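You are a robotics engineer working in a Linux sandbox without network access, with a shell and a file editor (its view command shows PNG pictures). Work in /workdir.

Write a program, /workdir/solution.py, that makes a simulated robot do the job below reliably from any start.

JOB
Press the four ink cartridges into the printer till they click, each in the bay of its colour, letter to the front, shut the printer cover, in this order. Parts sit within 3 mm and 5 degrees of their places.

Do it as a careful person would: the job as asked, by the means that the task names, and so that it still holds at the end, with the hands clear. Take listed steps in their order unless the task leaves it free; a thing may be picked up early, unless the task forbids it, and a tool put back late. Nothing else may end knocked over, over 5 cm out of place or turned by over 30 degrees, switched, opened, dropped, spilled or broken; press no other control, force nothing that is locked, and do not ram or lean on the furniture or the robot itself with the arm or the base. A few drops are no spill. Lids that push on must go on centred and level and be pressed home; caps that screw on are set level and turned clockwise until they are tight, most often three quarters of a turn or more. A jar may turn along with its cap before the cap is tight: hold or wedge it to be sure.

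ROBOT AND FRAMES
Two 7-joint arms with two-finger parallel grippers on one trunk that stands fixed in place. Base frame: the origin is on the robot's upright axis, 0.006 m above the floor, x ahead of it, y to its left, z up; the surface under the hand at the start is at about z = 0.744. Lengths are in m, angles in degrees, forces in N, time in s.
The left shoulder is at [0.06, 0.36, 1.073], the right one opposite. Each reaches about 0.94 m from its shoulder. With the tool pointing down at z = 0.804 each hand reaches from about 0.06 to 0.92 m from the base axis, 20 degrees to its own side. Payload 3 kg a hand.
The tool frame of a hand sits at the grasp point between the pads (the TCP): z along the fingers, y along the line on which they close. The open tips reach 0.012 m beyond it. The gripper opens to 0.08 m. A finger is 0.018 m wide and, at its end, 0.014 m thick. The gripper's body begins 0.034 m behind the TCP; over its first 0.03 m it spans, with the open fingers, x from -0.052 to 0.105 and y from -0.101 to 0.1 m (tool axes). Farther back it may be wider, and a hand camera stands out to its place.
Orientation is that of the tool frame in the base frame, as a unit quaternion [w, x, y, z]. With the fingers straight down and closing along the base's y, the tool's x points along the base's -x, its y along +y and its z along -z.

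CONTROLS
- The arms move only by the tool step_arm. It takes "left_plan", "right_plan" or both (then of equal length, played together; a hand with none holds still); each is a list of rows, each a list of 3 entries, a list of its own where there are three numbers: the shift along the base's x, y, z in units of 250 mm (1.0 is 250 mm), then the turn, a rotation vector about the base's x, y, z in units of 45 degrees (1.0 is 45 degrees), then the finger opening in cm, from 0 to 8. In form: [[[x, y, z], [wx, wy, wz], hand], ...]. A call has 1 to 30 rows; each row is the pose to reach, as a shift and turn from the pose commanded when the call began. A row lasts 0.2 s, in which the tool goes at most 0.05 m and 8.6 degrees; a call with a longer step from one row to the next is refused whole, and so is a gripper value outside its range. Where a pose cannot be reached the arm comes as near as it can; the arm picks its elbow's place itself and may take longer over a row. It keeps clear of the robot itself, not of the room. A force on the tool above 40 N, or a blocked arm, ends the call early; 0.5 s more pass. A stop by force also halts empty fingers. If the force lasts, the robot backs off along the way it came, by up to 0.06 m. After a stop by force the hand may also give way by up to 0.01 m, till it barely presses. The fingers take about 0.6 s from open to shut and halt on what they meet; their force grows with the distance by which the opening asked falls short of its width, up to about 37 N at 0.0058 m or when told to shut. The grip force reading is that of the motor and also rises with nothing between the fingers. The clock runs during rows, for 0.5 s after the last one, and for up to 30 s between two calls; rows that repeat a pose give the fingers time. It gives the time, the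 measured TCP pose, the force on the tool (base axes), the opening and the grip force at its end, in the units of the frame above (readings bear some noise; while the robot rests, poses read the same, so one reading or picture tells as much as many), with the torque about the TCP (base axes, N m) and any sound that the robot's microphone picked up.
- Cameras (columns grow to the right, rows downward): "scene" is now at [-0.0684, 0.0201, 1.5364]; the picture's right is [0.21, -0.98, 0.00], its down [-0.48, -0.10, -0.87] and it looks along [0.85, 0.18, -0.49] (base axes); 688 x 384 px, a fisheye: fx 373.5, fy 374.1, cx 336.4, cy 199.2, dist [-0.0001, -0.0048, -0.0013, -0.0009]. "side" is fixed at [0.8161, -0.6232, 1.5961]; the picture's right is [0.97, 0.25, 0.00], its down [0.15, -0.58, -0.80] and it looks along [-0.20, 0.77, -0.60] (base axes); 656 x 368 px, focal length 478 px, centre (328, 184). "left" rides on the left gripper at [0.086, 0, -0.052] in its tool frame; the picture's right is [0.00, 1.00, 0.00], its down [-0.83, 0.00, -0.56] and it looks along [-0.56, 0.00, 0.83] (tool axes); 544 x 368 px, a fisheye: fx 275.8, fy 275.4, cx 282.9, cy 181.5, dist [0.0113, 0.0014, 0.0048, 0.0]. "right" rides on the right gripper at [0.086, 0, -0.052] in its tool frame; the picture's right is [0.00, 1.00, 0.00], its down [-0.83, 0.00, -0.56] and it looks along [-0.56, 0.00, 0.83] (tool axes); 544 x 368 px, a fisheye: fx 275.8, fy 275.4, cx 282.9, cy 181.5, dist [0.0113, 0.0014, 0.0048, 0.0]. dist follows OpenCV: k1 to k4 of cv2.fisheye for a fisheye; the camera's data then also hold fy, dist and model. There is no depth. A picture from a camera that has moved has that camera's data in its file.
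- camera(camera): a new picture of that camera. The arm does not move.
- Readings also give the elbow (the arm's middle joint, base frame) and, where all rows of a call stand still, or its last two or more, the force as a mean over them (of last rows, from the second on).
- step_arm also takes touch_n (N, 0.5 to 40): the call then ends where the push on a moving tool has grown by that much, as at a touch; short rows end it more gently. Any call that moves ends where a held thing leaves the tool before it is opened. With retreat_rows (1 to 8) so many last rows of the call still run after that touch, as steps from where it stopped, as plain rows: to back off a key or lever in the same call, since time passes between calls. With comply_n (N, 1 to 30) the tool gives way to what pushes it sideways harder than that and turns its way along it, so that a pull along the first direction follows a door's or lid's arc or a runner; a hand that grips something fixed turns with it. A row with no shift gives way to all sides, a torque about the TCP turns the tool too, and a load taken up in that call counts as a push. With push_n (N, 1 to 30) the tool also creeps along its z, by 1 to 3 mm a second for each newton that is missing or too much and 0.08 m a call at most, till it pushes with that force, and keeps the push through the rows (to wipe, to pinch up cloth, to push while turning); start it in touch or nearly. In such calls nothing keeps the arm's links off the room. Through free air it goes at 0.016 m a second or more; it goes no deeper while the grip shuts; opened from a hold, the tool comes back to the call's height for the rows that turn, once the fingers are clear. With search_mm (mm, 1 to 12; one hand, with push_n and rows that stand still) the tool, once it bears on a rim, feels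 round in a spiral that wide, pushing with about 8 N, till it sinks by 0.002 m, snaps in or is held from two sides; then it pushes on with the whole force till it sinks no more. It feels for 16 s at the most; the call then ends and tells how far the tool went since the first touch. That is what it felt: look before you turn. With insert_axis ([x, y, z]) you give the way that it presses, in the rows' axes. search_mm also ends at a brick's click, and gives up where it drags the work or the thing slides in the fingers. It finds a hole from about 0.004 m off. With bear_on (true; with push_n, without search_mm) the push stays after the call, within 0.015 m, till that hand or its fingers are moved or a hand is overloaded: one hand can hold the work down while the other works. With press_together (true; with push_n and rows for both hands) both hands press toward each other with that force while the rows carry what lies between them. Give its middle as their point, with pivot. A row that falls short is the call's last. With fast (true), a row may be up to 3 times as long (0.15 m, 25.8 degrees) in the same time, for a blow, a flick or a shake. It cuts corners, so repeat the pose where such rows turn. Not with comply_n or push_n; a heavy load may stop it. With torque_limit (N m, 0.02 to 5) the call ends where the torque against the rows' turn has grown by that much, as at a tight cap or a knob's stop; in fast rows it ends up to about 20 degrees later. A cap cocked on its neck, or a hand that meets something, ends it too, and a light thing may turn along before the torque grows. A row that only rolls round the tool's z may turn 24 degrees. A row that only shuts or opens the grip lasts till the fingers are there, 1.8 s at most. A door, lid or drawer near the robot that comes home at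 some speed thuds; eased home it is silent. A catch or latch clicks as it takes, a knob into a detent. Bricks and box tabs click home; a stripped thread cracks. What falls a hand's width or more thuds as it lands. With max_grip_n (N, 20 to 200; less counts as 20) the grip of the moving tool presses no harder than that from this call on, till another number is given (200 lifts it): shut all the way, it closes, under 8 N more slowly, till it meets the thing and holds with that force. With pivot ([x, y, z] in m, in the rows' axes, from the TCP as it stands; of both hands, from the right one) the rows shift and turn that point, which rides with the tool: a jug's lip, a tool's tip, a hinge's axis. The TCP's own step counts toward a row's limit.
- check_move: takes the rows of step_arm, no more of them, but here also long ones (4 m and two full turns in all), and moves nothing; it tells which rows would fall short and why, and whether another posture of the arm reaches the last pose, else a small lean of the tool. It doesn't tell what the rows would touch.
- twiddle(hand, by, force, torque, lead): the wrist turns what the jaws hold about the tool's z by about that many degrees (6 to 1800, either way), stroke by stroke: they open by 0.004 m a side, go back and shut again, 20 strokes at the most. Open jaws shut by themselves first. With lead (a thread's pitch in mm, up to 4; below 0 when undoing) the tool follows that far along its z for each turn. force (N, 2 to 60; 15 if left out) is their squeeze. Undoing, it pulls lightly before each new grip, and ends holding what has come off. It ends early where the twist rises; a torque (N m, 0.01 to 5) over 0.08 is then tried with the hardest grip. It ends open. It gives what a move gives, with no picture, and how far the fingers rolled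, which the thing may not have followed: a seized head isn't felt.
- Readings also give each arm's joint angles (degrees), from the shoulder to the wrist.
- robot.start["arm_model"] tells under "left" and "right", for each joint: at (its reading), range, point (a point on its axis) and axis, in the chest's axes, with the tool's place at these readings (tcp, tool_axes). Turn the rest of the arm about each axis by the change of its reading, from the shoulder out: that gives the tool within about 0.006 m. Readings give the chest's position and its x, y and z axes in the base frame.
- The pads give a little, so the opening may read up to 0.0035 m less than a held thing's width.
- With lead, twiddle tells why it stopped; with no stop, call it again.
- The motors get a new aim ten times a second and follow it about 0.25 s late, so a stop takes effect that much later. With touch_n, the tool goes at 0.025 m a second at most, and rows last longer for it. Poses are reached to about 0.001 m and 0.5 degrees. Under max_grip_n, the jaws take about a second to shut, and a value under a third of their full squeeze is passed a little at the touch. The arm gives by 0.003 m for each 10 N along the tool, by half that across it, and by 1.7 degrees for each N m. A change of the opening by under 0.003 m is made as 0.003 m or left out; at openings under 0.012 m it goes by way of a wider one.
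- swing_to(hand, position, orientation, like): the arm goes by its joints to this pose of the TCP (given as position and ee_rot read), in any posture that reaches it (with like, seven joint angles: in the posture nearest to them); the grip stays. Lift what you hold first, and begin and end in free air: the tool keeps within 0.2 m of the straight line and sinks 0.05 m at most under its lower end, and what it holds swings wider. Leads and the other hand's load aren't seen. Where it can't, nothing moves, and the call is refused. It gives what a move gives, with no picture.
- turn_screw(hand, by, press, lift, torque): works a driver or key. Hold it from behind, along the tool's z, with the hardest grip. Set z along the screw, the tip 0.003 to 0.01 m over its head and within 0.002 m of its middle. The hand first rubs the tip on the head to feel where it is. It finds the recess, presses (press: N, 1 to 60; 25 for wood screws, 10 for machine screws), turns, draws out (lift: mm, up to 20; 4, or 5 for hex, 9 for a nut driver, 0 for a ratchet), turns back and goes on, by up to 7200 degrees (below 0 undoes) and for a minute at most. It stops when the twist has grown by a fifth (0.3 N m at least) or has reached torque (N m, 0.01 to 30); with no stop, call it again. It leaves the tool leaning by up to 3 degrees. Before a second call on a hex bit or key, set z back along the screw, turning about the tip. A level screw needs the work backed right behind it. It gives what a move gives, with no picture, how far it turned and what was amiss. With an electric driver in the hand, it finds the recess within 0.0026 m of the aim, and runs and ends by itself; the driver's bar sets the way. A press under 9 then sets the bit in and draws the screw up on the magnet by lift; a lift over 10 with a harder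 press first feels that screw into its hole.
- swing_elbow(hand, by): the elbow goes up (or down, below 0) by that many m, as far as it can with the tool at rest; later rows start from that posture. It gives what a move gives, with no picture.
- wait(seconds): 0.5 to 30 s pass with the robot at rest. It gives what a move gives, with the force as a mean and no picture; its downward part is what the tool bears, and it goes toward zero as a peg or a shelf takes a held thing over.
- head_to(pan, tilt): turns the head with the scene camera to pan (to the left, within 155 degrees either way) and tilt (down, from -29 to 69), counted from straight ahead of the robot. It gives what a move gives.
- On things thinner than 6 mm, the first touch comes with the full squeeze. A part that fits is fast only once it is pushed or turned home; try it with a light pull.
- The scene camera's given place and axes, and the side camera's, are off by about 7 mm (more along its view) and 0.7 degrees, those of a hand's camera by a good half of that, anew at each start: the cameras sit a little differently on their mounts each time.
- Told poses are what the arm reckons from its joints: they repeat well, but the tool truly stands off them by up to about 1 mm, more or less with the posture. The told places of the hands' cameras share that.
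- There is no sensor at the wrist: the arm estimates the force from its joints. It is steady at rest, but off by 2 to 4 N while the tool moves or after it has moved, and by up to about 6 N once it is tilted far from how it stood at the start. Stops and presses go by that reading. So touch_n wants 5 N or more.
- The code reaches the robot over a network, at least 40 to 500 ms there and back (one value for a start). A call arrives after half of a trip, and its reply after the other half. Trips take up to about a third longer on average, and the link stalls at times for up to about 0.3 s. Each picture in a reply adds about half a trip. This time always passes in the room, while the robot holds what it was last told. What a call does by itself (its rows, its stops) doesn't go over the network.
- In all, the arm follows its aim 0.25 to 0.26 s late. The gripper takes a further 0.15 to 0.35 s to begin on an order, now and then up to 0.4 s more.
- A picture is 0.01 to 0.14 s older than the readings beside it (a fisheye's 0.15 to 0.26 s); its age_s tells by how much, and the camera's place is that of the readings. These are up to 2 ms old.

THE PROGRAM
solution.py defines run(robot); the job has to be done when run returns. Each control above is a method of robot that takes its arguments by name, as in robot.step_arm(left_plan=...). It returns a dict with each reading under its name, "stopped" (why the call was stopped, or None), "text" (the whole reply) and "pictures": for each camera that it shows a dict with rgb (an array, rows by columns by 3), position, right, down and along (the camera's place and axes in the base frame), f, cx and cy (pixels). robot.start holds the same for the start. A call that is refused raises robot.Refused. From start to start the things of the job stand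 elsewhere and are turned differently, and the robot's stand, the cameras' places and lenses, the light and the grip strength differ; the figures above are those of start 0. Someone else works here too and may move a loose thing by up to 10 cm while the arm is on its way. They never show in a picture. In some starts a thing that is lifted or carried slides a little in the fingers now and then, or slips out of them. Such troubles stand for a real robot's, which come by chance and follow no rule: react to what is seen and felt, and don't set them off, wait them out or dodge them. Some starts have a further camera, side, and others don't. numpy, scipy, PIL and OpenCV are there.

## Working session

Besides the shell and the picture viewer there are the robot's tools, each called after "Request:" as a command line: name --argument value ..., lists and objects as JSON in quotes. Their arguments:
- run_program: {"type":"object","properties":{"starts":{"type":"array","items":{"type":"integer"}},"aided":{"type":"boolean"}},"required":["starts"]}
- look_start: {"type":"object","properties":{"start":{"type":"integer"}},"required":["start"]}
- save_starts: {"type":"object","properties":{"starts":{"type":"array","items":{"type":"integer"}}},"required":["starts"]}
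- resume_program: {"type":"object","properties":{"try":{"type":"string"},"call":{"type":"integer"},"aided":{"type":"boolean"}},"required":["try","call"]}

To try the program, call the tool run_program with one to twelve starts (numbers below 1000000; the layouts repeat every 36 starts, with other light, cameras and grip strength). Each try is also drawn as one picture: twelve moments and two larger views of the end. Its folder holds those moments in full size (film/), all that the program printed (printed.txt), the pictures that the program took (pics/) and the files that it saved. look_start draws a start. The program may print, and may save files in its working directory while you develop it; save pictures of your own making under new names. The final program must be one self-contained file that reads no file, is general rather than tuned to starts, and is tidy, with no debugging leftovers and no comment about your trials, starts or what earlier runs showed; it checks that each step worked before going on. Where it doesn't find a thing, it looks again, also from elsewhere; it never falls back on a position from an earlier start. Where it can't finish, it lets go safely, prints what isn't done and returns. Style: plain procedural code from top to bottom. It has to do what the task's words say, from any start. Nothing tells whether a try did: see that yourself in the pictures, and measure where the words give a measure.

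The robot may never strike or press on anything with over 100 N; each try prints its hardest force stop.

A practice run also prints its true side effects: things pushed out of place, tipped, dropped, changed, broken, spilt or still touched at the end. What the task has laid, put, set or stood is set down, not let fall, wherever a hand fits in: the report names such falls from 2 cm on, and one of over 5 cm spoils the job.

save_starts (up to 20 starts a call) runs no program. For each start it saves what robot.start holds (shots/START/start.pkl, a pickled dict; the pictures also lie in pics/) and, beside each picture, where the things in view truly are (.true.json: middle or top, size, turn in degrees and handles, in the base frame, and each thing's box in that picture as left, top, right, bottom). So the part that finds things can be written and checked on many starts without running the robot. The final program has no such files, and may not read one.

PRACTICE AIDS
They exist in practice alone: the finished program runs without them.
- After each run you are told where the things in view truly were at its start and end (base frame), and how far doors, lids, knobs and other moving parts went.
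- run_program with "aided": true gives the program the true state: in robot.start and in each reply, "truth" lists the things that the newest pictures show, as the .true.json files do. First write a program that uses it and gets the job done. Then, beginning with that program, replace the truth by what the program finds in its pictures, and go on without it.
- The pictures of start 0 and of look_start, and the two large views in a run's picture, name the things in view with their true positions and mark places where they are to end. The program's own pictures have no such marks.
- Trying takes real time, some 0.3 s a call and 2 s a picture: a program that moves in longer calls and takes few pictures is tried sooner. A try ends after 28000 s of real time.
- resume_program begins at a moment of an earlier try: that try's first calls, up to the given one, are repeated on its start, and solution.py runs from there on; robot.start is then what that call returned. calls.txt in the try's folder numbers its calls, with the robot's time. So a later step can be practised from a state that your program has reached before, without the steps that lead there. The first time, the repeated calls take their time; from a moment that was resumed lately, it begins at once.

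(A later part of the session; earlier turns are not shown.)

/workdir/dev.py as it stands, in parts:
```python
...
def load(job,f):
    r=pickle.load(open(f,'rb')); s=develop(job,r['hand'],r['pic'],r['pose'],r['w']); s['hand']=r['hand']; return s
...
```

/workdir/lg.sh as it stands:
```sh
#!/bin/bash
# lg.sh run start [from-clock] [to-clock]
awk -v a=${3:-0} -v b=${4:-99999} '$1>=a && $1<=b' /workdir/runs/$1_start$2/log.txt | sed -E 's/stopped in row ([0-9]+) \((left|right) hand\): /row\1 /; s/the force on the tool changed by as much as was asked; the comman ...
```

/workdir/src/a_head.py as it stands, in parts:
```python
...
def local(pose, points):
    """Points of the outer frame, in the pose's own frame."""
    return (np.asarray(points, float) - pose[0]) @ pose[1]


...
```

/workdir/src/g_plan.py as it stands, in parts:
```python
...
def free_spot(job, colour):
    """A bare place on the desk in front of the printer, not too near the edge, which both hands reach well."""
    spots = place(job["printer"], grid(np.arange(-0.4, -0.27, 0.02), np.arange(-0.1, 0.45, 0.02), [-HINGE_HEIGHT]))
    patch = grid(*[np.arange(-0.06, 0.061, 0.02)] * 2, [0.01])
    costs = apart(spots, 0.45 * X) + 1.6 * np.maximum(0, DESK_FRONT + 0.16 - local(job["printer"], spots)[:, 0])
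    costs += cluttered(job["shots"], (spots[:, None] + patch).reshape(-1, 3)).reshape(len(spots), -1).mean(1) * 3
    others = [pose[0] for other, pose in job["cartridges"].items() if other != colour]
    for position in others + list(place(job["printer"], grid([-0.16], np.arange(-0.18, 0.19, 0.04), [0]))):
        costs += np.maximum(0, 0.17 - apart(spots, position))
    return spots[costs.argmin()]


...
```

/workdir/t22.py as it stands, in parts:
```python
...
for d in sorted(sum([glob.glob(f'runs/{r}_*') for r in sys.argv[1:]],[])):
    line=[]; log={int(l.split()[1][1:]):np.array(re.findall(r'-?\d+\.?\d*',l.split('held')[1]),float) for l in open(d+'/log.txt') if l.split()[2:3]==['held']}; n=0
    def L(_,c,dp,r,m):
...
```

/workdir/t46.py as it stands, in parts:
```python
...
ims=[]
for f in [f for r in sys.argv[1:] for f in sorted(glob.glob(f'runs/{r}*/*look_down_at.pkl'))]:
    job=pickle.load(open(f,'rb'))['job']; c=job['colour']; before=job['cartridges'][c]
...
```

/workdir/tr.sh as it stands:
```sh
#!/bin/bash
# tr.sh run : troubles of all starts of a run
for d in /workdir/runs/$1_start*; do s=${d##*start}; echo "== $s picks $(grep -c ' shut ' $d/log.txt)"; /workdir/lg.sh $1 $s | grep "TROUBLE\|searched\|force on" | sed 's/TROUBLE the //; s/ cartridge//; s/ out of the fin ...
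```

Request:
run_program --starts '[3608,3610,3613,3614,3618,3622,3629,3633,3634,3605,3607,3621]'

```text
start 3608: the program ran to its end; ended at 445 s after 223 calls; force stops 0; side effects: none; picture: runs/026_start3608/film.png
truly, at the start (base frame, m): ink cartridge middle [0.775, 0.126, 0.793], turned 88.0 degrees; ink cartridge middle [0.772, 0.055, 0.793], turned 88.0 degrees; ink cartridge middle [0.776, 0.09, 0.793], turned -92.0 degrees; ink cartridge middle [0.779, 0.162, 0.793], turned -92.0 degrees; printer cover middle [0.84, -0.191, 0.97], turned to 115.4 degrees (shut 0.0, open 125.0)
truly, at the end (base frame, m): ink cartridge middle [0.736, -0.187, 0.86], turned -99.0 degrees; ink cartridge middle [0.732, -0.213, 0.86], turned -99.0 degrees; ink cartridge middle [0.728, -0.238, 0.86], turned -99.0 degrees; ink cartridge middle [0.724, -0.264, 0.86], turned -99.0 degrees; printer cover middle [0.732, -0.174, 0.897], turned to -0.0 degrees (shut 0.0, open 125.0); yellow plug middle [0.702, 0.369, 0.766], turned 171.0 degrees; blue plug middle [0.774, 0.343, 0.766], turned 171.0 degrees
truly, parts that move: printer cover turns from 0 (shut) to 125 (open) degrees: 115.4 at the start, -0 to 116 on the way, -0 at the end; end desk cable flap turns from 0 (shut) to 95 (open) degrees: 18.5 at the start, 18.5 to 18.5 on the way, 18.5 at the end
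Done.

start 3610: the program ran to its end; ended at 678 s after 286 calls; force stops 0; side effects: none; picture: runs/026_start3610/film.png
truly, at the start (base frame, m): ink cartridge middle [0.801, 0.141, 0.78], turned 48.0 degrees; ink cartridge middle [0.753, 0.087, 0.78], turned 48.0 degrees; ink cartridge middle [0.779, 0.112, 0.78], turned -132.0 degrees; ink cartridge middle [0.827, 0.166, 0.78], turned -132.0 degrees; printer cover middle [0.835, -0.169, 0.955], turned to 120.0 degrees (shut 0.0, open 125.0)
truly, at the end (base frame, m): ink cartridge middle [0.726, -0.163, 0.847], turned -99.0 degrees; ink cartridge middle [0.722, -0.189, 0.847], turned -99.0 degrees; ink cartridge middle [0.718, -0.214, 0.847], turned -99.0 degrees; ink cartridge middle [0.714, -0.24, 0.847], turned -99.0 degrees; printer cover middle [0.722, -0.15, 0.885], turned to -0.0 degrees (shut 0.0, open 125.0); yellow plug middle [0.696, 0.393, 0.753], turned 171.0 degrees
truly, parts that move: printer cover turns from 0 (shut) to 125 (open) degrees: 120 at the start, -0 to 120.7 on the way, -0 at the end; end desk cable flap turns from 0 (shut) to 95 (open) degrees: -0 at the start, -0 to -0 on the way, -0 at the end
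Done.

start 3613: the program ran to its end; ended at 385 s after 200 calls; force stops 0; side effects: none; picture: runs/026_start3613/film.png
truly, at the start (base frame, m): ink cartridge middle [0.667, 0.195, 0.762], turned 15.0 degrees; ink cartridge middle [0.735, 0.004, 0.787], turned 89.0 degrees; ink cartridge middle [0.738, 0.04, 0.787], turned -91.0 degrees; ink cartridge middle [0.739, 0.112, 0.787], turned -91.0 degrees; printer cover middle [0.864, -0.221, 0.967], turned to 110.7 degrees (shut 0.0, open 125.0)
truly, at the end (base frame, m): ink cartridge middle [0.767, -0.228, 0.855], turned -92.0 degrees; ink cartridge middle [0.766, -0.254, 0.854], turned -93.0 degrees; ink cartridge middle [0.764, -0.28, 0.854], turned -93.0 degrees; ink cartridge middle [0.763, -0.306, 0.855], turned -93.0 degrees; printer cover middle [0.761, -0.216, 0.892], turned to -0.0 degrees (shut 0.0, open 125.0); yellow plug middle [0.674, 0.321, 0.76], turned 177.0 degrees
truly, parts that move: printer cover turns from 0 (shut) to 125 (open) degrees: 110.7 at the start, -0 to 111.1 on the way, -0 at the end; end desk cable flap turns from 0 (shut) to 95 (open) degrees: -0 at the start, -0 to -0 on the way, -0 at the end
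Done.

start 3614: the program ran to its end; ended at 1265 s after 662 calls; force stops 0; side effects: none; picture: runs/026_start3614/film.png
truly, at the start (base frame, m): ink cartridge middle [0.62, 0.236, 0.777], turned 100.0 degrees; ink cartridge middle [0.632, 0.165, 0.777], turned 100.0 degrees; ink cartridge middle [0.629, 0.201, 0.777], turned -80.0 degrees; ink cartridge middle [0.475, 0.294, 0.752], turned -176.0 degrees; printer cover middle [0.822, -0.038, 0.949], turned to 124.3 degrees (shut 0.0, open 125.0)
truly, at the end (base frame, m): ink cartridge middle [0.712, -0.069, 0.844], turned -80.0 degrees; ink cartridge middle [0.205, -0.09, 0.054], turned -13.0 degrees; ink cartridge middle [0.721, -0.12, 0.844], turned -80.0 degrees; ink cartridge middle [0.726, -0.146, 0.844], turned -80.0 degrees; printer cover middle [0.823, -0.038, 0.949], turned to 124.8 degrees (shut 0.0, open 125.0); blue plug middle [0.58, 0.446, 0.75], turned -170.0 degrees; red plug middle [0.631, 0.375, 0.749], turned -170.0 degrees; yellow plug middle [0.502, 0.447, 0.75], turned -170.0 degrees; green plug middle [0.553, 0.369, 0.749], turned -170.0 degrees
truly, parts that move: printer cover turns from 0 (shut) to 125 (open) degrees: 124.3 at the start, 124.3 to 124.8 on the way, 124.8 at the end; end desk cable flap turns from 0 (shut) to 95 (open) degrees: -0 at the start, -0 to -0 on the way, -0 at the end
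Not done: the cyan cartridge is not in its bay.
Not done: the cover is not shut, as the cyan cartridge was not found.

start 3618: the program ran to its end; ended at 662 s after 345 calls; force stops 0; side effects: none; picture: runs/026_start3618/film.png
truly, at the start (base frame, m): ink cartridge middle [0.544, 0.205, 0.759], turned 130.0 degrees; ink cartridge middle [0.698, 0.056, 0.784], turned 88.0 degrees; ink cartridge middle [0.703, 0.092, 0.784], turned -92.0 degrees; ink cartridge middle [0.705, 0.164, 0.784], turned -92.0 degrees; printer cover middle [0.841, -0.157, 0.964], turned to 110.9 degrees (shut 0.0, open 125.0)
truly, at the end (base frame, m): ink cartridge middle [0.746, -0.182, 0.852], turned -83.0 degrees; ink cartridge middle [0.749, -0.207, 0.852], turned -82.0 degrees; ink cartridge middle [0.752, -0.233, 0.851], turned -82.0 degrees; ink cartridge middle [0.756, -0.259, 0.851], turned -83.0 degrees; printer cover middle [0.738, -0.17, 0.889], turned to -0.0 degrees (shut 0.0, open 125.0); blue plug middle [0.635, 0.338, 0.758], turned -173.0 degrees; yellow plug middle [0.558, 0.343, 0.758], turned -173.0 degrees
truly, parts that move: printer cover turns from 0 (shut) to 125 (open) degrees: 110.9 at the start, -0 to 111.3 on the way, -0 at the end; end desk cable flap turns from 0 (shut) to 95 (open) degrees: -0 at the start, -0 to -0 on the way, -0 at the end
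Done.

start 3622: the program ran to its end; ended at 910 s after 409 calls; force stops 0; side effects: none; picture: runs/026_start3622/film.png
truly, at the start (base frame, m): ink cartridge middle [0.696, 0.176, 0.783], turned 77.0 degrees; ink cartridge middle [0.68, 0.106, 0.783], turned 77.0 degrees; ink cartridge middle [0.691, 0.141, 0.783], turned -103.0 degrees; ink cartridge middle [0.814, 0.243, 0.778], turned -104.0 degrees; printer cover middle [0.846, -0.163, 0.955], turned to 123.2 degrees (shut 0.0, open 125.0)
truly, at the end (base frame, m): ink cartridge middle [0.734, -0.148, 0.851], turned -104.0 degrees; ink cartridge middle [0.727, -0.173, 0.85], turned -104.0 degrees; ink cartridge middle [0.721, -0.198, 0.85], turned -104.0 degrees; ink cartridge middle [0.715, -0.224, 0.85], turned -104.0 degrees; printer cover middle [0.73, -0.135, 0.887], turned to -0.0 degrees (shut 0.0, open 125.0)
truly, parts that move: printer cover turns from 0 (shut) to 125 (open) degrees: 123.2 at the start, -0 to 123.9 on the way, -0 at the end; end desk cable flap turns from 0 (shut) to 95 (open) degrees: 7.7 at the start, 7.7 to 7.7 on the way, 7.7 at the end
Done.

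start 3629: the program ran to its end; ended at 415 s after 206 calls; force stops 0; side effects: none; picture: runs/026_start3629/film.png
truly, at the start (base frame, m): ink cartridge middle [0.468, 0.067, 0.779], turned 98.0 degrees; ink cartridge middle [0.478, -0.004, 0.779], turned 98.0 degrees; ink cartridge middle [0.476, 0.032, 0.779], turned -82.0 degrees; ink cartridge middle [0.466, 0.104, 0.779], turned -82.0 degrees; printer cover middle [0.735, -0.13, 0.954], turned to 120.0 degrees (shut 0.0, open 125.0)
truly, at the end (base frame, m): ink cartridge middle [0.626, -0.14, 0.846], turned -91.0 degrees; ink cartridge middle [0.625, -0.166, 0.846], turned -91.0 degrees; ink cartridge middle [0.625, -0.192, 0.846], turned -91.0 degrees; ink cartridge middle [0.625, -0.218, 0.846], turned -91.0 degrees; printer cover middle [0.62, -0.128, 0.883], turned to -0.0 degrees (shut 0.0, open 125.0); blue plug middle [0.592, 0.39, 0.752], turned 179.0 degrees; yellow plug middle [0.517, 0.406, 0.752], turned 179.0 degrees
truly, parts that move: printer cover turns from 0 (shut) to 125 (open) degrees: 120 at the start, -0 to 120.6 on the way, -0 at the end; end desk cable flap turns from 0 (shut) to 95 (open) degrees: 9.8 at the start, 9.8 to 9.8 on the way, 9.8 at the end
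Done.

start 3633: the program ran to its end; ended at 818 s after 398 calls; force stops 0; side effects: none; picture: runs/026_start3633/film.png
truly, at the start (base frame, m): ink cartridge middle [0.688, -0.034, 0.786], turned 67.0 degrees; ink cartridge middle [0.66, -0.1, 0.786], turned 67.0 degrees; ink cartridge middle [0.677, -0.069, 0.786], turned -113.0 degrees; ink cartridge middle [0.706, -0.002, 0.786], turned -113.0 degrees; printer cover middle [0.757, -0.349, 0.964], turned to 114.1 degrees (shut 0.0, open 125.0)
truly, at the end (base frame, m): ink cartridge middle [0.655, -0.343, 0.853], turned -100.0 degrees; ink cartridge middle [0.651, -0.369, 0.853], turned -100.0 degrees; ink cartridge middle [0.646, -0.395, 0.853], turned -100.0 degrees; ink cartridge middle [0.642, -0.42, 0.853], turned -100.0 degrees; printer cover middle [0.651, -0.331, 0.89], turned to -0.0 degrees (shut 0.0, open 125.0); inkjet printer middle [0.698, -0.339, 0.82], turned -100.0 degrees
truly, parts that move: printer cover turns from 0 (shut) to 125 (open) degrees: 114.1 at the start, -0 to 114.7 on the way, -0 at the end; end desk cable flap turns from 0 (shut) to 95 (open) degrees: -0 at the start, -0 to -0 on the way, -0 at the end
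Done.

start 3634: the program ran to its end; ended at 393 s after 203 calls; force stops 1, the hardest at 40 N; side effects: none; picture: runs/026_start3634/film.png
truly, at the start (base frame, m): ink cartridge middle [0.666, 0.041, 0.775], turned 130.0 degrees; ink cartridge middle [0.713, -0.014, 0.775], turned 130.0 degrees; ink cartridge middle [0.692, 0.015, 0.775], turned -50.0 degrees; ink cartridge middle [0.601, 0.114, 0.75], turned 124.0 degrees; printer cover middle [0.885, -0.232, 0.95], turned to 120.0 degrees (shut 0.0, open 125.0)
truly, at the end (base frame, m): ink cartridge middle [0.781, -0.267, 0.843], turned -78.0 degrees; ink cartridge middle [0.787, -0.292, 0.843], turned -78.0 degrees; ink cartridge middle [0.792, -0.318, 0.843], turned -78.0 degrees; ink cartridge middle [0.798, -0.343, 0.843], turned -78.0 degrees; printer cover middle [0.772, -0.256, 0.88], turned to -0.0 degrees (shut 0.0, open 125.0)
truly, parts that move: printer cover turns from 0 (shut) to 125 (open) degrees: 120 at the start, -0 to 120.6 on the way, -0 at the end; end desk cable flap turns from 0 (shut) to 95 (open) degrees: -0 at the start, -0 to -0 on the way, -0 at the end
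Done.

start 3605: the program ran to its end; ended at 415 s after 220 calls; force stops 0; side effects: none; picture: runs/026_start3605/film.png
truly, at the start (base frame, m): ink cartridge middle [0.589, -0.066, 0.791], turned 98.0 degrees; ink cartridge middle [0.599, -0.137, 0.791], turned 98.0 degrees; ink cartridge middle [0.597, -0.101, 0.791], turned -82.0 degrees; ink cartridge middle [0.575, 0.022, 0.766], turned 162.0 degrees; printer cover middle [0.775, -0.345, 0.973], turned to 106.1 degrees (shut 0.0, open 125.0)
truly, at the end (base frame, m): ink cartridge middle [0.685, -0.367, 0.858], turned -84.0 degrees; ink cartridge middle [0.688, -0.392, 0.858], turned -84.0 degrees; ink cartridge middle [0.691, -0.418, 0.858], turned -84.0 degrees; ink cartridge middle [0.694, -0.444, 0.859], turned -84.0 degrees; printer cover middle [0.678, -0.355, 0.896], turned to -0.0 degrees (shut 0.0, open 125.0); inkjet printer middle [0.725, -0.35, 0.826], turned -84.0 degrees
truly, parts that move: printer cover turns from 0 (shut) to 125 (open) degrees: 106.1 at the start, -0 to 106.4 on the way, -0 at the end; end desk cable flap turns from 0 (shut) to 95 (open) degrees: 17.7 at the start, 17.7 to 17.7 on the way, 17.7 at the end
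Done.

start 3607: the program ran to its end; ended at 431 s after 227 calls; force stops 0; side effects: none; picture: runs/026_start3607/film.png
truly, at the start (base frame, m): ink cartridge middle [0.675, 0.064, 0.787], turned 82.0 degrees; ink cartridge middle [0.665, -0.007, 0.787], turned 82.0 degrees; ink cartridge middle [0.673, 0.028, 0.787], turned -98.0 degrees; ink cartridge middle [0.772, 0.018, 0.762], turned 17.0 degrees; printer cover middle [0.81, -0.262, 0.966], turned to 112.8 degrees (shut 0.0, open 125.0)
truly, at the end (base frame, m): ink cartridge middle [0.71, -0.257, 0.854], turned -100.0 degrees; ink cartridge middle [0.706, -0.282, 0.855], turned -100.0 degrees; ink cartridge middle [0.701, -0.308, 0.854], turned -100.0 degrees; ink cartridge middle [0.697, -0.333, 0.855], turned -100.0 degrees; printer cover middle [0.706, -0.244, 0.891], turned to -0.0 degrees (shut 0.0, open 125.0); inkjet printer middle [0.753, -0.252, 0.822], turned -100.0 degrees
truly, parts that move: printer cover turns from 0 (shut) to 125 (open) degrees: 112.8 at the start, -0 to 113.3 on the way, -0 at the end; end desk cable flap turns from 0 (shut) to 95 (open) degrees: -0 at the start, -0 to -0 on the way, -0 at the end
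Done.

start 3621: the program ran to its end; ended at 496 s after 247 calls; force stops 1, the hardest at 40 N; side effects: none; picture: runs/026_start3621/film.png
truly, at the start (base frame, m): ink cartridge middle [0.664, 0.068, 0.776], turned 94.0 degrees; ink cartridge middle [0.668, -0.003, 0.776], turned 94.0 degrees; ink cartridge middle [0.801, -0.048, 0.771], turned 53.0 degrees; ink cartridge middle [0.664, 0.105, 0.776], turned -86.0 degrees; printer cover middle [0.758, -0.284, 0.955], turned to 111.5 degrees (shut 0.0, open 125.0)
truly, at the end (base frame, m): ink cartridge middle [0.66, -0.273, 0.843], turned -103.0 degrees; ink cartridge middle [0.654, -0.298, 0.843], turned -103.0 degrees; ink cartridge middle [0.648, -0.324, 0.843], turned -103.0 degrees; ink cartridge middle [0.642, -0.349, 0.843], turned -103.0 degrees; printer cover middle [0.656, -0.26, 0.88], turned to -0.0 degrees (shut 0.0, open 125.0); inkjet printer middle [0.703, -0.271, 0.81], turned -103.0 degrees
truly, parts that move: printer cover turns from 0 (shut) to 125 (open) degrees: 111.5 at the start, 0 to 111.9 on the way, -0 at the end; end desk cable flap turns from 0 (shut) to 95 (open) degrees: -0 at the start, -0 to -0 on the way, -0 at the end
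Done.
```

```bash
cd /workdir; ./tr.sh 026; ./lg.sh 026 3614 | grep -n 'cyan\|! row' | cut -c1-190 | head -30; for s in 3634 3621; do ./lg.sh 026 $s | grep -B3 -A2 '! .*force' | cut -c1-200; done
```

```text
== 3605 picks 8
== 3607 picks 8
== 3608 picks 8
== 3610 picks 9
182 #13 black slipped
253 #18 magenta slipped
329 #23 cyan slipped
== 3613 picks 7
== 3614 picks 18
73 #7 black slipped
216 #18 magenta slipped
262 #23 cyan slipped
307 #28 yellow slipped
373 #34 yellow slipped
616 #51 cyan slipped
749 #67 magenta slipped
945 #89 cyan was not found
1025 #103 cyan was not found
1097 #116 cyan was not found
1184 #130 cyan is no longer where it was seen
1255 #143 cyan was not found
== 3618 picks 13
338 #27 black slipped
403 #33 black was not made out in the hand
472 #39 black slipped
== 3621 picks 8
173 #15 cyan slipped
249 #21 fingers did not get hold of the magenta
294 #26 cyan slipped
458 #40 ! row2 the force on the tool passed its limit at 40 N (the readings are from after the stop) snap
== 3622 picks 13
244 #19 magenta slipped
370 #33 fingers did not get hold of the magenta
417 #38 cyan slipped
681 #60 magenta does not stay where it is seen
== 3629 picks 6
== 3633 picks 14
186 #16 magenta slipped
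320 #27 magenta slipped
375 #32 magenta slipped
436 #37 magenta slipped
489 #42 magenta slipped
545 #47 magenta slipped
598 #52 magenta slipped
703 #59 magenta slipped
== 3634 picks 7
386 #29 ! row2 the force on the tool passed its limit at 40 N (the readings are from after the stop) click
3:37 #6 found cyan ([-108, 233, -107], [0.0, 0.0, 1.0], 0.78)
8:72 #7 ! row5 the held thing left the tool None
12:96 #11 found cyan ([-108, 233, -107], [0.0, 0.0, 1.0], 0.77)
34:215 #18 ! row10 the held thing left the tool thud
38:238 #22 found cyan ([-108, 232, -108], [-0.0, 0.0, 1.0], 0.8)
39:238 #22 grip cyan left 0 False [-107.6 232.3 -107.5] up [-0. 0. 1.] closing [-1. 0. -0.] tool up [-0.2 0. -1. ]
40:246 #23 hover cyan [-0.2 1.6 0. ] [-0. -0. 1.5] 0.71
42:261 #23 ! row23 the held thing left the tool None
43:262 #23 TROUBLE the cyan cartridge slipped out of the fingers
46:285 #27 found cyan ([-221, 160, -131], [-0.0, 1.0, -0.0], 0.89)
50:305 #28 ! row3 the held thing left the tool None
54:323 #32 found cyan ([-222, 160, -131], [-0.0, 1.0, 0.0], 0.88)
61:372 #34 ! row20 the held thing left the tool None
66:399 #38 found cyan ([-222, 160, -131], [-0.0, 1.0, 0.0], 0.9)
90:520 #46 grip cyan right 0 False [-221.9 160. -131.3] up [-0. 1. 0.] closing [ 1. -0. 0.] tool up [-0.1 -0. -1. ]
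91:526 #47 hover cyan [-0.8 -1.1 0. ] [-0. 0. -0.2] 0.74
93:546 #48 held cyan [-1.1 -1.2 -1. ] [ 0.1 0.8 -0.1] 0.85
95:555 #48 grip cyan left -90 False [-340. 120. -131.3] up [-0. 1. -0.] closing [ 1. -0. 0.] tool up [ 0.7 -0. -0.7]
97:567 #49 hover cyan [0.9 1.3 0. ] [-0. 0. 1.4] 0.68
99:584 #50 held cyan [ 1.3 0.2 -1.1] [-0.2 -0.1 0.1] 0.68
101:589 #50 grip cyan right 0 True [-340. 120. -111.] up [-0. -0. 1.] closing [0. 1. 0.] tool up [ 0. -0. -1.]
102:603 #51 hover cyan [-1.3 0.1 0. ] [ 0. -0. -0.6] 0.97
104:614 #51 ! row6 the held thing left the tool None
106:616 #51 TROUBLE the cyan cartridge slipped out of the fingers
108:640 #55 found cyan ([-129, 625, -111], [0.0, -0.0, -1.0], 0.3)
109:693 #64 found cyan ([-128, 531, -108], [0.05, 0.45, 0.89], 0.19)
118:748 #67 ! row6 the held thing left the tool None
121:774 #71 found cyan ([-129, 626, -111], [0.0, -0.0, -1.0], 0.28)
122:826 #80 found cyan ([-129, 530, -106], [0.02, 0.47, 0.88], 0.18)
150:945 #89 TROUBLE the cyan cartridge was not found
358 #29 cover 122.0 136 182
377 #29 pulled 30 [-0.1, -0.6, 0.4]
384 #29 press 2.7 [-4.9, -2.0, 13.3]
386 #29 ! row2 the force on the tool passed its limit at 40 N (the readings are from after the stop) click
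387 #29 press click 0.5 [-0.1, -0.2, 0.7]
447 #40 held magenta [ 1.4 -0. -0.6] [-0. 0.6 0. ] 0.84
447 #40 off bay 7.2 1.8 0.5
456 #40 press 3.3 [-2.2, 2.4, 15.4]
458 #40 ! row2 the force on the tool passed its limit at 40 N (the readings are from after the stop) snap
459 #40 press snap 0.0 [1.2, 2.4, 0.4]
464 #41 cover 112.5 136 182
```

```bash
cd /workdir && ./lg.sh 026 3614 585 645 | cut -c1-190; ./lg.sh 026 3622 240 760 | cut -c1-170 | grep -v 'off bay\|press\|! None'; cat src/y_debug.py
```

```text
586 #50 set 0.002 1.2 [-0.1, 1.1, 4.0]
589 #50 grip cyan right 0 True [-340. 120. -111.] up [-0. -0. 1.] closing [0. 1. 0.] tool up [ 0. -0. -1.]
603 #51 hover cyan [-1.3 0.1 0. ] [ 0. -0. -0.6] 0.97
611 #51 shut 0.5 0.0152 43.0 [0.1, 0.3, -0.7]
614 #51 ! row6 the held thing left the tool None
616 #51 ! None thud
616 #51 TROUBLE the cyan cartridge slipped out of the fingers
640 #55 found magenta ([-253, -35, -131], [-0.0, -1.0, 0.0], 0.85)
640 #55 found cyan ([-129, 625, -111], [0.0, -0.0, -1.0], 0.3)
241 #19 shut 0.1 0.0459 42.1 [-2.2, -0.5, -3.3]
243 #19 ! row6 the held thing left the tool None
244 #19 TROUBLE the magenta cartridge slipped out of the fingers
261 #23 found magenta ([-170, 262, -99], [-0.89, -0.22, 0.4], 0.38)
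261 #23 found cyan ([-183, 221, -106], [0.0, 0.0, 1.0], 0.85)
320 #32 found magenta ([-174, 263, -97], [0.3, 0.21, 0.93], 0.35)
320 #32 grip magenta left 0 False [-174.3 262.8 -96.8] up [0.3 0.2 0.9] closing [-1. 0. 0.] tool up [-0.2 -0.3 -0.9]
346 #33 hover magenta [-1.5 -1.3 0. ] [-0.5 -0.4 2. ] 0.23
346 #33 found magenta ([-177, 242, -117], [1.0, 0.0, -0.0], 0.2)
365 #33 shut -0.0 0.0143 41.6 [5.1, 1.8, 24.6]
370 #33 TROUBLE the fingers did not get hold of the magenta cartridge
388 #37 found magenta ([-187, 261, -103], [-0.95, -0.23, 0.24], 0.58)
388 #37 found cyan ([-185, 220, -107], [0.0, 0.0, 1.0], 0.83)
388 #37 grip cyan right 0 True [-184.6 220.5 -106.6] up [0. 0. 1.] closing [-0. 1. -0.] tool up [ 0.2 0. -1. ]
408 #38 hover cyan [-0.1 1.2 0. ] [-0. -0. -0.4] 0.94
415 #38 shut -0.0 0.0154 42.0 [-2.0, 0.3, 2.5]
416 #38 ! row5 the held thing left the tool None
417 #38 TROUBLE the cyan cartridge slipped out of the fingers
439 #42 found magenta ([-205, 264, -111], [0.0, 0.0, -1.0], 0.47)
439 #42 found cyan ([-181, 220, -107], [0.0, 0.0, 1.0], 0.83)
495 #51 found magenta ([-189, 260, -107], [-0.29, -0.21, -0.93], 0.36)
495 #51 grip cyan left 0 False [-180.6 220.1 -107.3] up [0. 0. 1.] closing [-1. 0. -0.] tool up [-0.4 -0. -0.9]
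522 #52 hover cyan [-0.1 1.2 0. ] [ 0. -0. 1.3] 0.44
522 #52 found cyan ([-181, 220, -106], [0.0, 0.0, 1.0], 0.46)
534 #52 shut 0.0 0.0462 41.8 [-1.9, -1.4, 2.0]
544 #53 held cyan [ 0.2 -0.1 -3.3] [ 0.3 1.2 -0. ] 0.86
550 #53 set 0.002 3.8 [-2.7, 1.8, 8.2]
553 #53 grip cyan right 0 True [-340. 60. -111.] up [0. 0. 1.] closing [ 0. 1. -0.] tool up [-0. 0. -1.]
566 #54 hover cyan [-0.6 1.9 0. ] [-0. -0. -1.5] 0.92
573 #54 shut 0.4 0.0151 42.0 [-3.0, 0.8, 1.3]
580 #55 held cyan [ 0.6 -0.1 0.1] [ 0.2 0.4 -0.4] 0.9
584 #56 held cyan [ 0.2 0. -0.1] [-0. 0.2 0.1] 0.84
588 #57 held cyan [0.9 0. 0. ] [-0.1 0.3 -0.1] 0.77
600 #57 grip magenta right 90 False [-189.4 259.8 -106.9] up [-0.3 -0.2 -0.9] closing [-0. 1. 0.] tool up [-0.6 -0.2 -0.7]
625 #58 hover magenta [ 1.4 -0.6 0. ] [ -47.9 -168.3 38.7] 0.42
625 #58 found magenta ([-189, 262, -99], [0.15, 0.24, 0.96], 0.63)
625 #58 grip magenta left 0 False [-189.3 261.8 -99.4] up [0.1 0.2 1. ] closing [ 0. -1. -0.] tool up [-0.1 -0.2 -1. ]
658 #59 hover magenta [-1.6 -0.5 0. ] [168.4 -56.5 -25.5] 0.66
658 #59 grip magenta left 90 False [-190.8 260.9 -99.4] up [ 0.1 -0.2 -1. ] closing [0. 1. 0.] tool up [-0.3 -0.2 -0.9]
681 #60 hover magenta [ 1.1 -0.7 0. ] [ 36.4 35.9 172.2] 0.48
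681 #60 found magenta ([-190, 261, -102], [-0.97, -0.21, 0.14], 0.54)
681 #60 TROUBLE the magenta cartridge does not stay where it is seen
700 #64 found magenta ([-188, 260, -103], [-0.95, -0.23, 0.22], 0.58)
700 #64 grip magenta left 0 False [-188. 260.3 -102.8] up [-0.9 -0.2 0.2] closing [0. 0. 1.] tool up [-0.2 0.2 -0.9]
731 #65 hover magenta [-0.4 0.6 0. ] [ 0.3 -0.5 -1.6] 0.61
738 #65 shut -0.3 0.0563 42.0 [-1.3, -0.6, 2.6]
748 #66 held magenta [ 0.7 -0.2 0.4] [-0.6 2.6 -0.1] 0.56
754 #66 set 0.002 5.7 [-0.8, -1.4, -0.6]
757 #66 grip magenta right -90 False [-340. 60. -116.5] up [-1. -0. 0.] closing [-0. 1. 0.] tool up [ 0.7 -0. -0.7]


# ---------------------------------------------------------------- development only
import re, pickle, inspect, time
np.set_printoptions(precision=1, suppress=True, linewidth=200)
_count = [0]
_last = {}
_photograph, _note = photograph, note
def LOG(*a):
    with open('log.txt', 'a') as f: print(round(_last.get('clock', 0)), f'#{_count[0] - 1}', *a, file=f)
def note(job, reply):
    _last['clock'] = reply['clock']
    if reply['stopped'] or reply.get('heard'): LOG('  !', reply['stopped'], reply.get('heard'))
    if 'short' in reply['text'] or 'reach' in reply['text']: LOG('  TEXT', re.findall('[^\\n]*(?:short|reach)[^\\n]*', reply['text'])[0].replace('\n', ' '))
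    for h in SIDE:
        q = np.array(reply[h + '_joint angles'])
        if (abs(q[2]) > 55 or abs(q[4]) > 75) and np.abs(q - _last.get(h, 0)).max() > 15: LOG('  POSTURE', h, q.round()); _last[h] = q
    _note(job, reply)
def photograph(job, hand):
    shot = _photograph(job, hand)
    who = inspect.stack()[1].function
    pickle.dump({'pic': shot['lens'], 'pose': shot['tool'], 'w': shot['width'], 'hand': hand,
                 'job': {k: v for k, v in job.items() if k not in ('robot', 'shots', 'reading')}},
                open(f'{_count[0]:02d}_{who}.pkl', 'wb'))
    _count[0] += 1
    return shot
```

```bash
cd /workdir && cat > t53.py <<'E'
# where fallen cartridges came to rest, from the place where they were taken
from dev import *
rows=[]
for d in sorted(x for r in ('018','019','021','023','024','026') for x in glob.glob(f'runs/{r}*')):
    L=open(d+'/log.txt').read().split('\n')
    for i,l in enumerate(L):
        if 'slipped' not in l: continue
        c=l.split()[4]; sh=[k for k in range(i) if ' shut ' in L[k]][-1]; n=int(L[sh].split()[1][1:]); dt=int(l.split()[0])-int(L[sh].split()[0])
        r=pickle.load(open(glob.glob(f'{d}/{n:02d}_*.pkl')[0],'rb')); job=r['job']; P=job['printer']; p=job['cartridges'][c]
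        F=[]
        for m in L[i+1:]:
            if ' grip ' in m or 'TROUBLE' in m: break
            if f'found {c}' in m and '(' in m: F.append(eval(m[m.index('('):]))
        if not F: continue
        q=np.array(F[-1][0])/1000; dd=q-local(P,p[0]); T=P[1].T@r['pose'][1]; y=T[:,1]; x=np.cross(Z,y)
        held=r['pose'][1].T@p[1]
        rows.append((dt,d[5:],'xyz'[np.abs(held[1]).argmax()],'xyz'[np.abs(p[1][2]).argmax()],(local(P,p[0])*1000).round(),(dd[:2]*1000).round(),round(dd@x*1000),round(dd@y*1000),F[-1][2]))
for r in sorted(rows,key=lambda r:r[0]): print(*r)
E
python t53.py
```

```text
2 019_start173 y z [-340.  120. -111.] [37. 14.] 39 -3 0.61
2 019_start174 y z [-360.   60. -111.] [-0.  1.] 0 1 0.76
2 019_start175 y z [-161.  381. -107.] [ 0. -0.] 0 0 0.8
2 019_start175 y x [-328.   76. -117.] [-7. -2.] 7 0 0.69
2 021_start193 x y [-331.   94. -131.] [0. 1.] -1 -1 0.87
2 021_start193 x y [-331.   95. -131.] [ 1. -3.] 3 0 0.84
2 023_start207 y z [-320.   80. -111.] [-61.  18.] 64 -1 0.6
2 026_start3618 x y [-299.  300. -131.] [ 1. -3.] 0 -3 0.79
2 026_start3622 y z [-185.  220. -107.] [ 4. -0.] 4 1 0.83
3 019_start174 y z [-245.  228. -107.] [-2. -1.] 3 0 0.84
3 019_start175 y z [-162.  381. -108.] [1. 0.] -1 0 0.8
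3 019_start175 y z [-161.  381. -107.] [-1.  0.] 1 0 0.8
3 019_start175 y z [-360.  180. -111.] [ -3. -78.] 66 -41 0.84
3 019_start175 y z [-366.  286. -111.] [-50. -39.] 63 7 0.56
3 019_start175 y z [-360.  240. -111.] [-47.  27.] 53 10 0.75
3 021_start182 y z [-320.  280. -111.] [ 1. 86.] -80 30 0.72
3 021_start187 y z [-380.  200. -111.] [-44. -30.] 53 -3 0.7
3 021_start187 x y [-271.  247. -131.] [-5. -2.] 5 1 0.85
3 021_start193 x z [-116.  254. -107.] [-0. -0.] 0 0 0.86
3 023_start12345 y z [ -83.  333. -106.] [ 0. -0.] 0 0 0.86
3 023_start12345 x z [-107.  227. -107.] [15. -4.] -1 16 0.69
3 023_start196 y z [-224.  242. -109.] [ 3. -0.] -2 1 0.76
3 023_start196 x y [-340.  240. -131.] [-2. -0.] -2 1 0.75
3 023_start207 y z [-340.  180. -111.] [-39.  53.] 55 36 0.85
3 023_start207 y z [-340.  140. -111.] [ 16. -71.] 46 -56 0.93
3 023_start207 x y [-340.  180. -131.] [-0. -2.] 1 2 0.77
3 023_start215 y z [-169.  343. -107.] [0. 0.] 0 0 0.89
3 023_start215 y z [-270.  163. -112.] [-10.  10.] -14 1 0.92
3 024_start12345 y z [ -90.  298. -107.] [1. 0.] 1 0 0.71
3 024_start12345 x y [-320.  280. -131.] [2. 1.] 2 -2 0.72
3 026_start3614 y z [-108.  305. -107.] [-0. -1.] 0 1 0.65
3 026_start3614 x y [-320.  100. -131.] [1. 3.] -1 -3 0.88
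3 026_start3618 y z [-320.  220. -111.] [ 37. -39.] 43 32 0.87
3 026_start3622 x z [-183.  257. -107.] [9. 6.] 6 10 0.35
3 026_start3633 x y [-445.  321. -131.] [ 2. -3.] 3 2 0.87
4 019_start174 y z [-247.  227. -107.] [2. 2.] -2 0 0.83
4 021_start193 y z [-400.  200. -111.] [  69. -106.] 124 -26 0.79
4 024_start12345 y z [-320.  300. -111.] [-1. -1.] 1 0 0.84
4 024_start12345 z y [-316.  380. -131.] [0. 0.] 0 0 0.84
5 019_start169 y z [ -34.  302. -107.] [-349.  160.] -231 -306 0.78
5 019_start170 z y [-232.  175. -131.] [-21.   4.] 20 8 0.88
5 019_start170 y z [-360.  200. -111.] [  5. -23.] -13 -19 0.89
5 019_start175 y z [-380.  260. -111.] [-2.  2.] 0 3 0.91
5 019_start175 y z [-360.  240. -111.] [188. -33.] -178 -69 0.77
5 021_start187 x z [-248.   36. -110.] [-32.  71.] 38 69 0.98
5 021_start187 y x [-424.  170. -116.] [153.  77.] -170 -19 0.84
5 023_start215 y z [-169.  343. -107.] [-177. -137.] 178 -136 0.81
5 023_start7013 y z [-340.  120. -111.] [118. -74.] -139 10 0.75
5 023_start9034 y z [-320.  320. -111.] [  6. -38.] 12 -36 0.83
5 023_start9034 y z [-300.  400. -111.] [-35.  27.] 10 43 0.88
5 023_start9034 y z [-320.  320. -111.] [  36. -107.] 21 -111 0.79
5 024_start12345 y z [-320.  380. -111.] [-33. -52.] 61 -11 0.63
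5 026_start3614 x y [-243.  388. -131.] [-1.  2.] 1 1 0.82
5 026_start3614 y z [-340.  120. -111.] [212. 411.] 457 -68 0.19
5 026_start3633 x y [-443.  318. -131.] [102. -18.] 103 -10 0.79
5 026_start3633 x y [-341.  300. -131.] [-3. -8.] 4 8 0.77
6 019_start170 y z [-157.  337. -107.] [ -75. -162.] 124 -128 0.82
6 019_start170 x z [-134.  270. -106.] [-330.  -82.] 35 -339 0.7
6 019_start173 y z [-234.  192. -107.] [-55. -42.] 61 -33 0.66
6 019_start173 x y [-289.  150. -123.] [-109. -192.] -105 194 0.86
6 019_start175 y z [-320.  240. -111.] [  -8. -164.] 37 -160 0.7
6 026_start3614 y z [-320.  100. -111.] [  66. -135.] -125 -84 0.87
6 026_start3621 y z [-308.  191. -108.] [  88. -182.] -135 -150 0.84
6 026_start3633 x z [ -98.  262. -108.] [-279.  -23.] -88 -265 0.81
7 019_start172 y z [-228.  227. -107.] [-177.   74.] 191 20 0.84
7 019_start175 y z [-155.  309. -107.] [-103. -160.] 118 -150 0.78
7 021_start181 y z [-162.  339. -106.] [-151. -211.] -129 225 0.71
7 021_start182 y z [-145.  332. -106.] [ -95. -179.] 150 -137 0.7
7 021_start187 y z [-340.  220. -111.] [  92. -184.] 90 185 0.95
7 021_start187 x y [-380.  200. -131.] [183. -80.] -162 -117 0.81
7 023_start215 y z [-300.  320. -111.] [  30. -157.] -84 136 0.9
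7 024_start12345 z x [-353.  328. -116.] [ 19. -43.] 45 15 0.81
7 024_start12345 z y [-334.  285. -131.] [18. 95.] -94 -24 0.83
7 026_start3610 x z [ -66.  269. -106.] [-222. -169.] -261 -98 0.64
7 026_start3633 x y [-197.  267. -131.] [-50.   3.] 46 -18 0.81
8 023_start12345 y z [ -83.  333. -107.] [-193. -149.] 157 -186 0.94
8 023_start12345 x y [-300.  320. -131.] [117.  32.] -114 -41 0.76
8 024_start12345 y z [ -89.  298. -106.] [-165. -192.] -117 224 0.93
8 026_start3614 x z [-108.  232. -108.] [-113.  -72.] -73 -113 0.89
8 026_start3614 x y [-287.  333. -130.] [-155. -166.] -111 198 0.87
8 026_start3621 x z [-125.  253. -107.] [-183.  -63.] -5 -193 0.95
8 026_start3633 y z [-300.  400. -111.] [  63. -301.] -99 -291 0.84
9 026_start3610 x z [ -46.  299. -107.] [-297.  -96.] -238 -203 0.52
9 026_start3633 x y [-377.  239. -131.] [180.  28.] 72 -167 0.89
9 026_start3633 x y [-247.  270. -132.] [-198.   51.] -67 -193 0.85
11 026_start3610 x z [ -85.  238. -107.] [-234. -276.] 358 53 0.72
```

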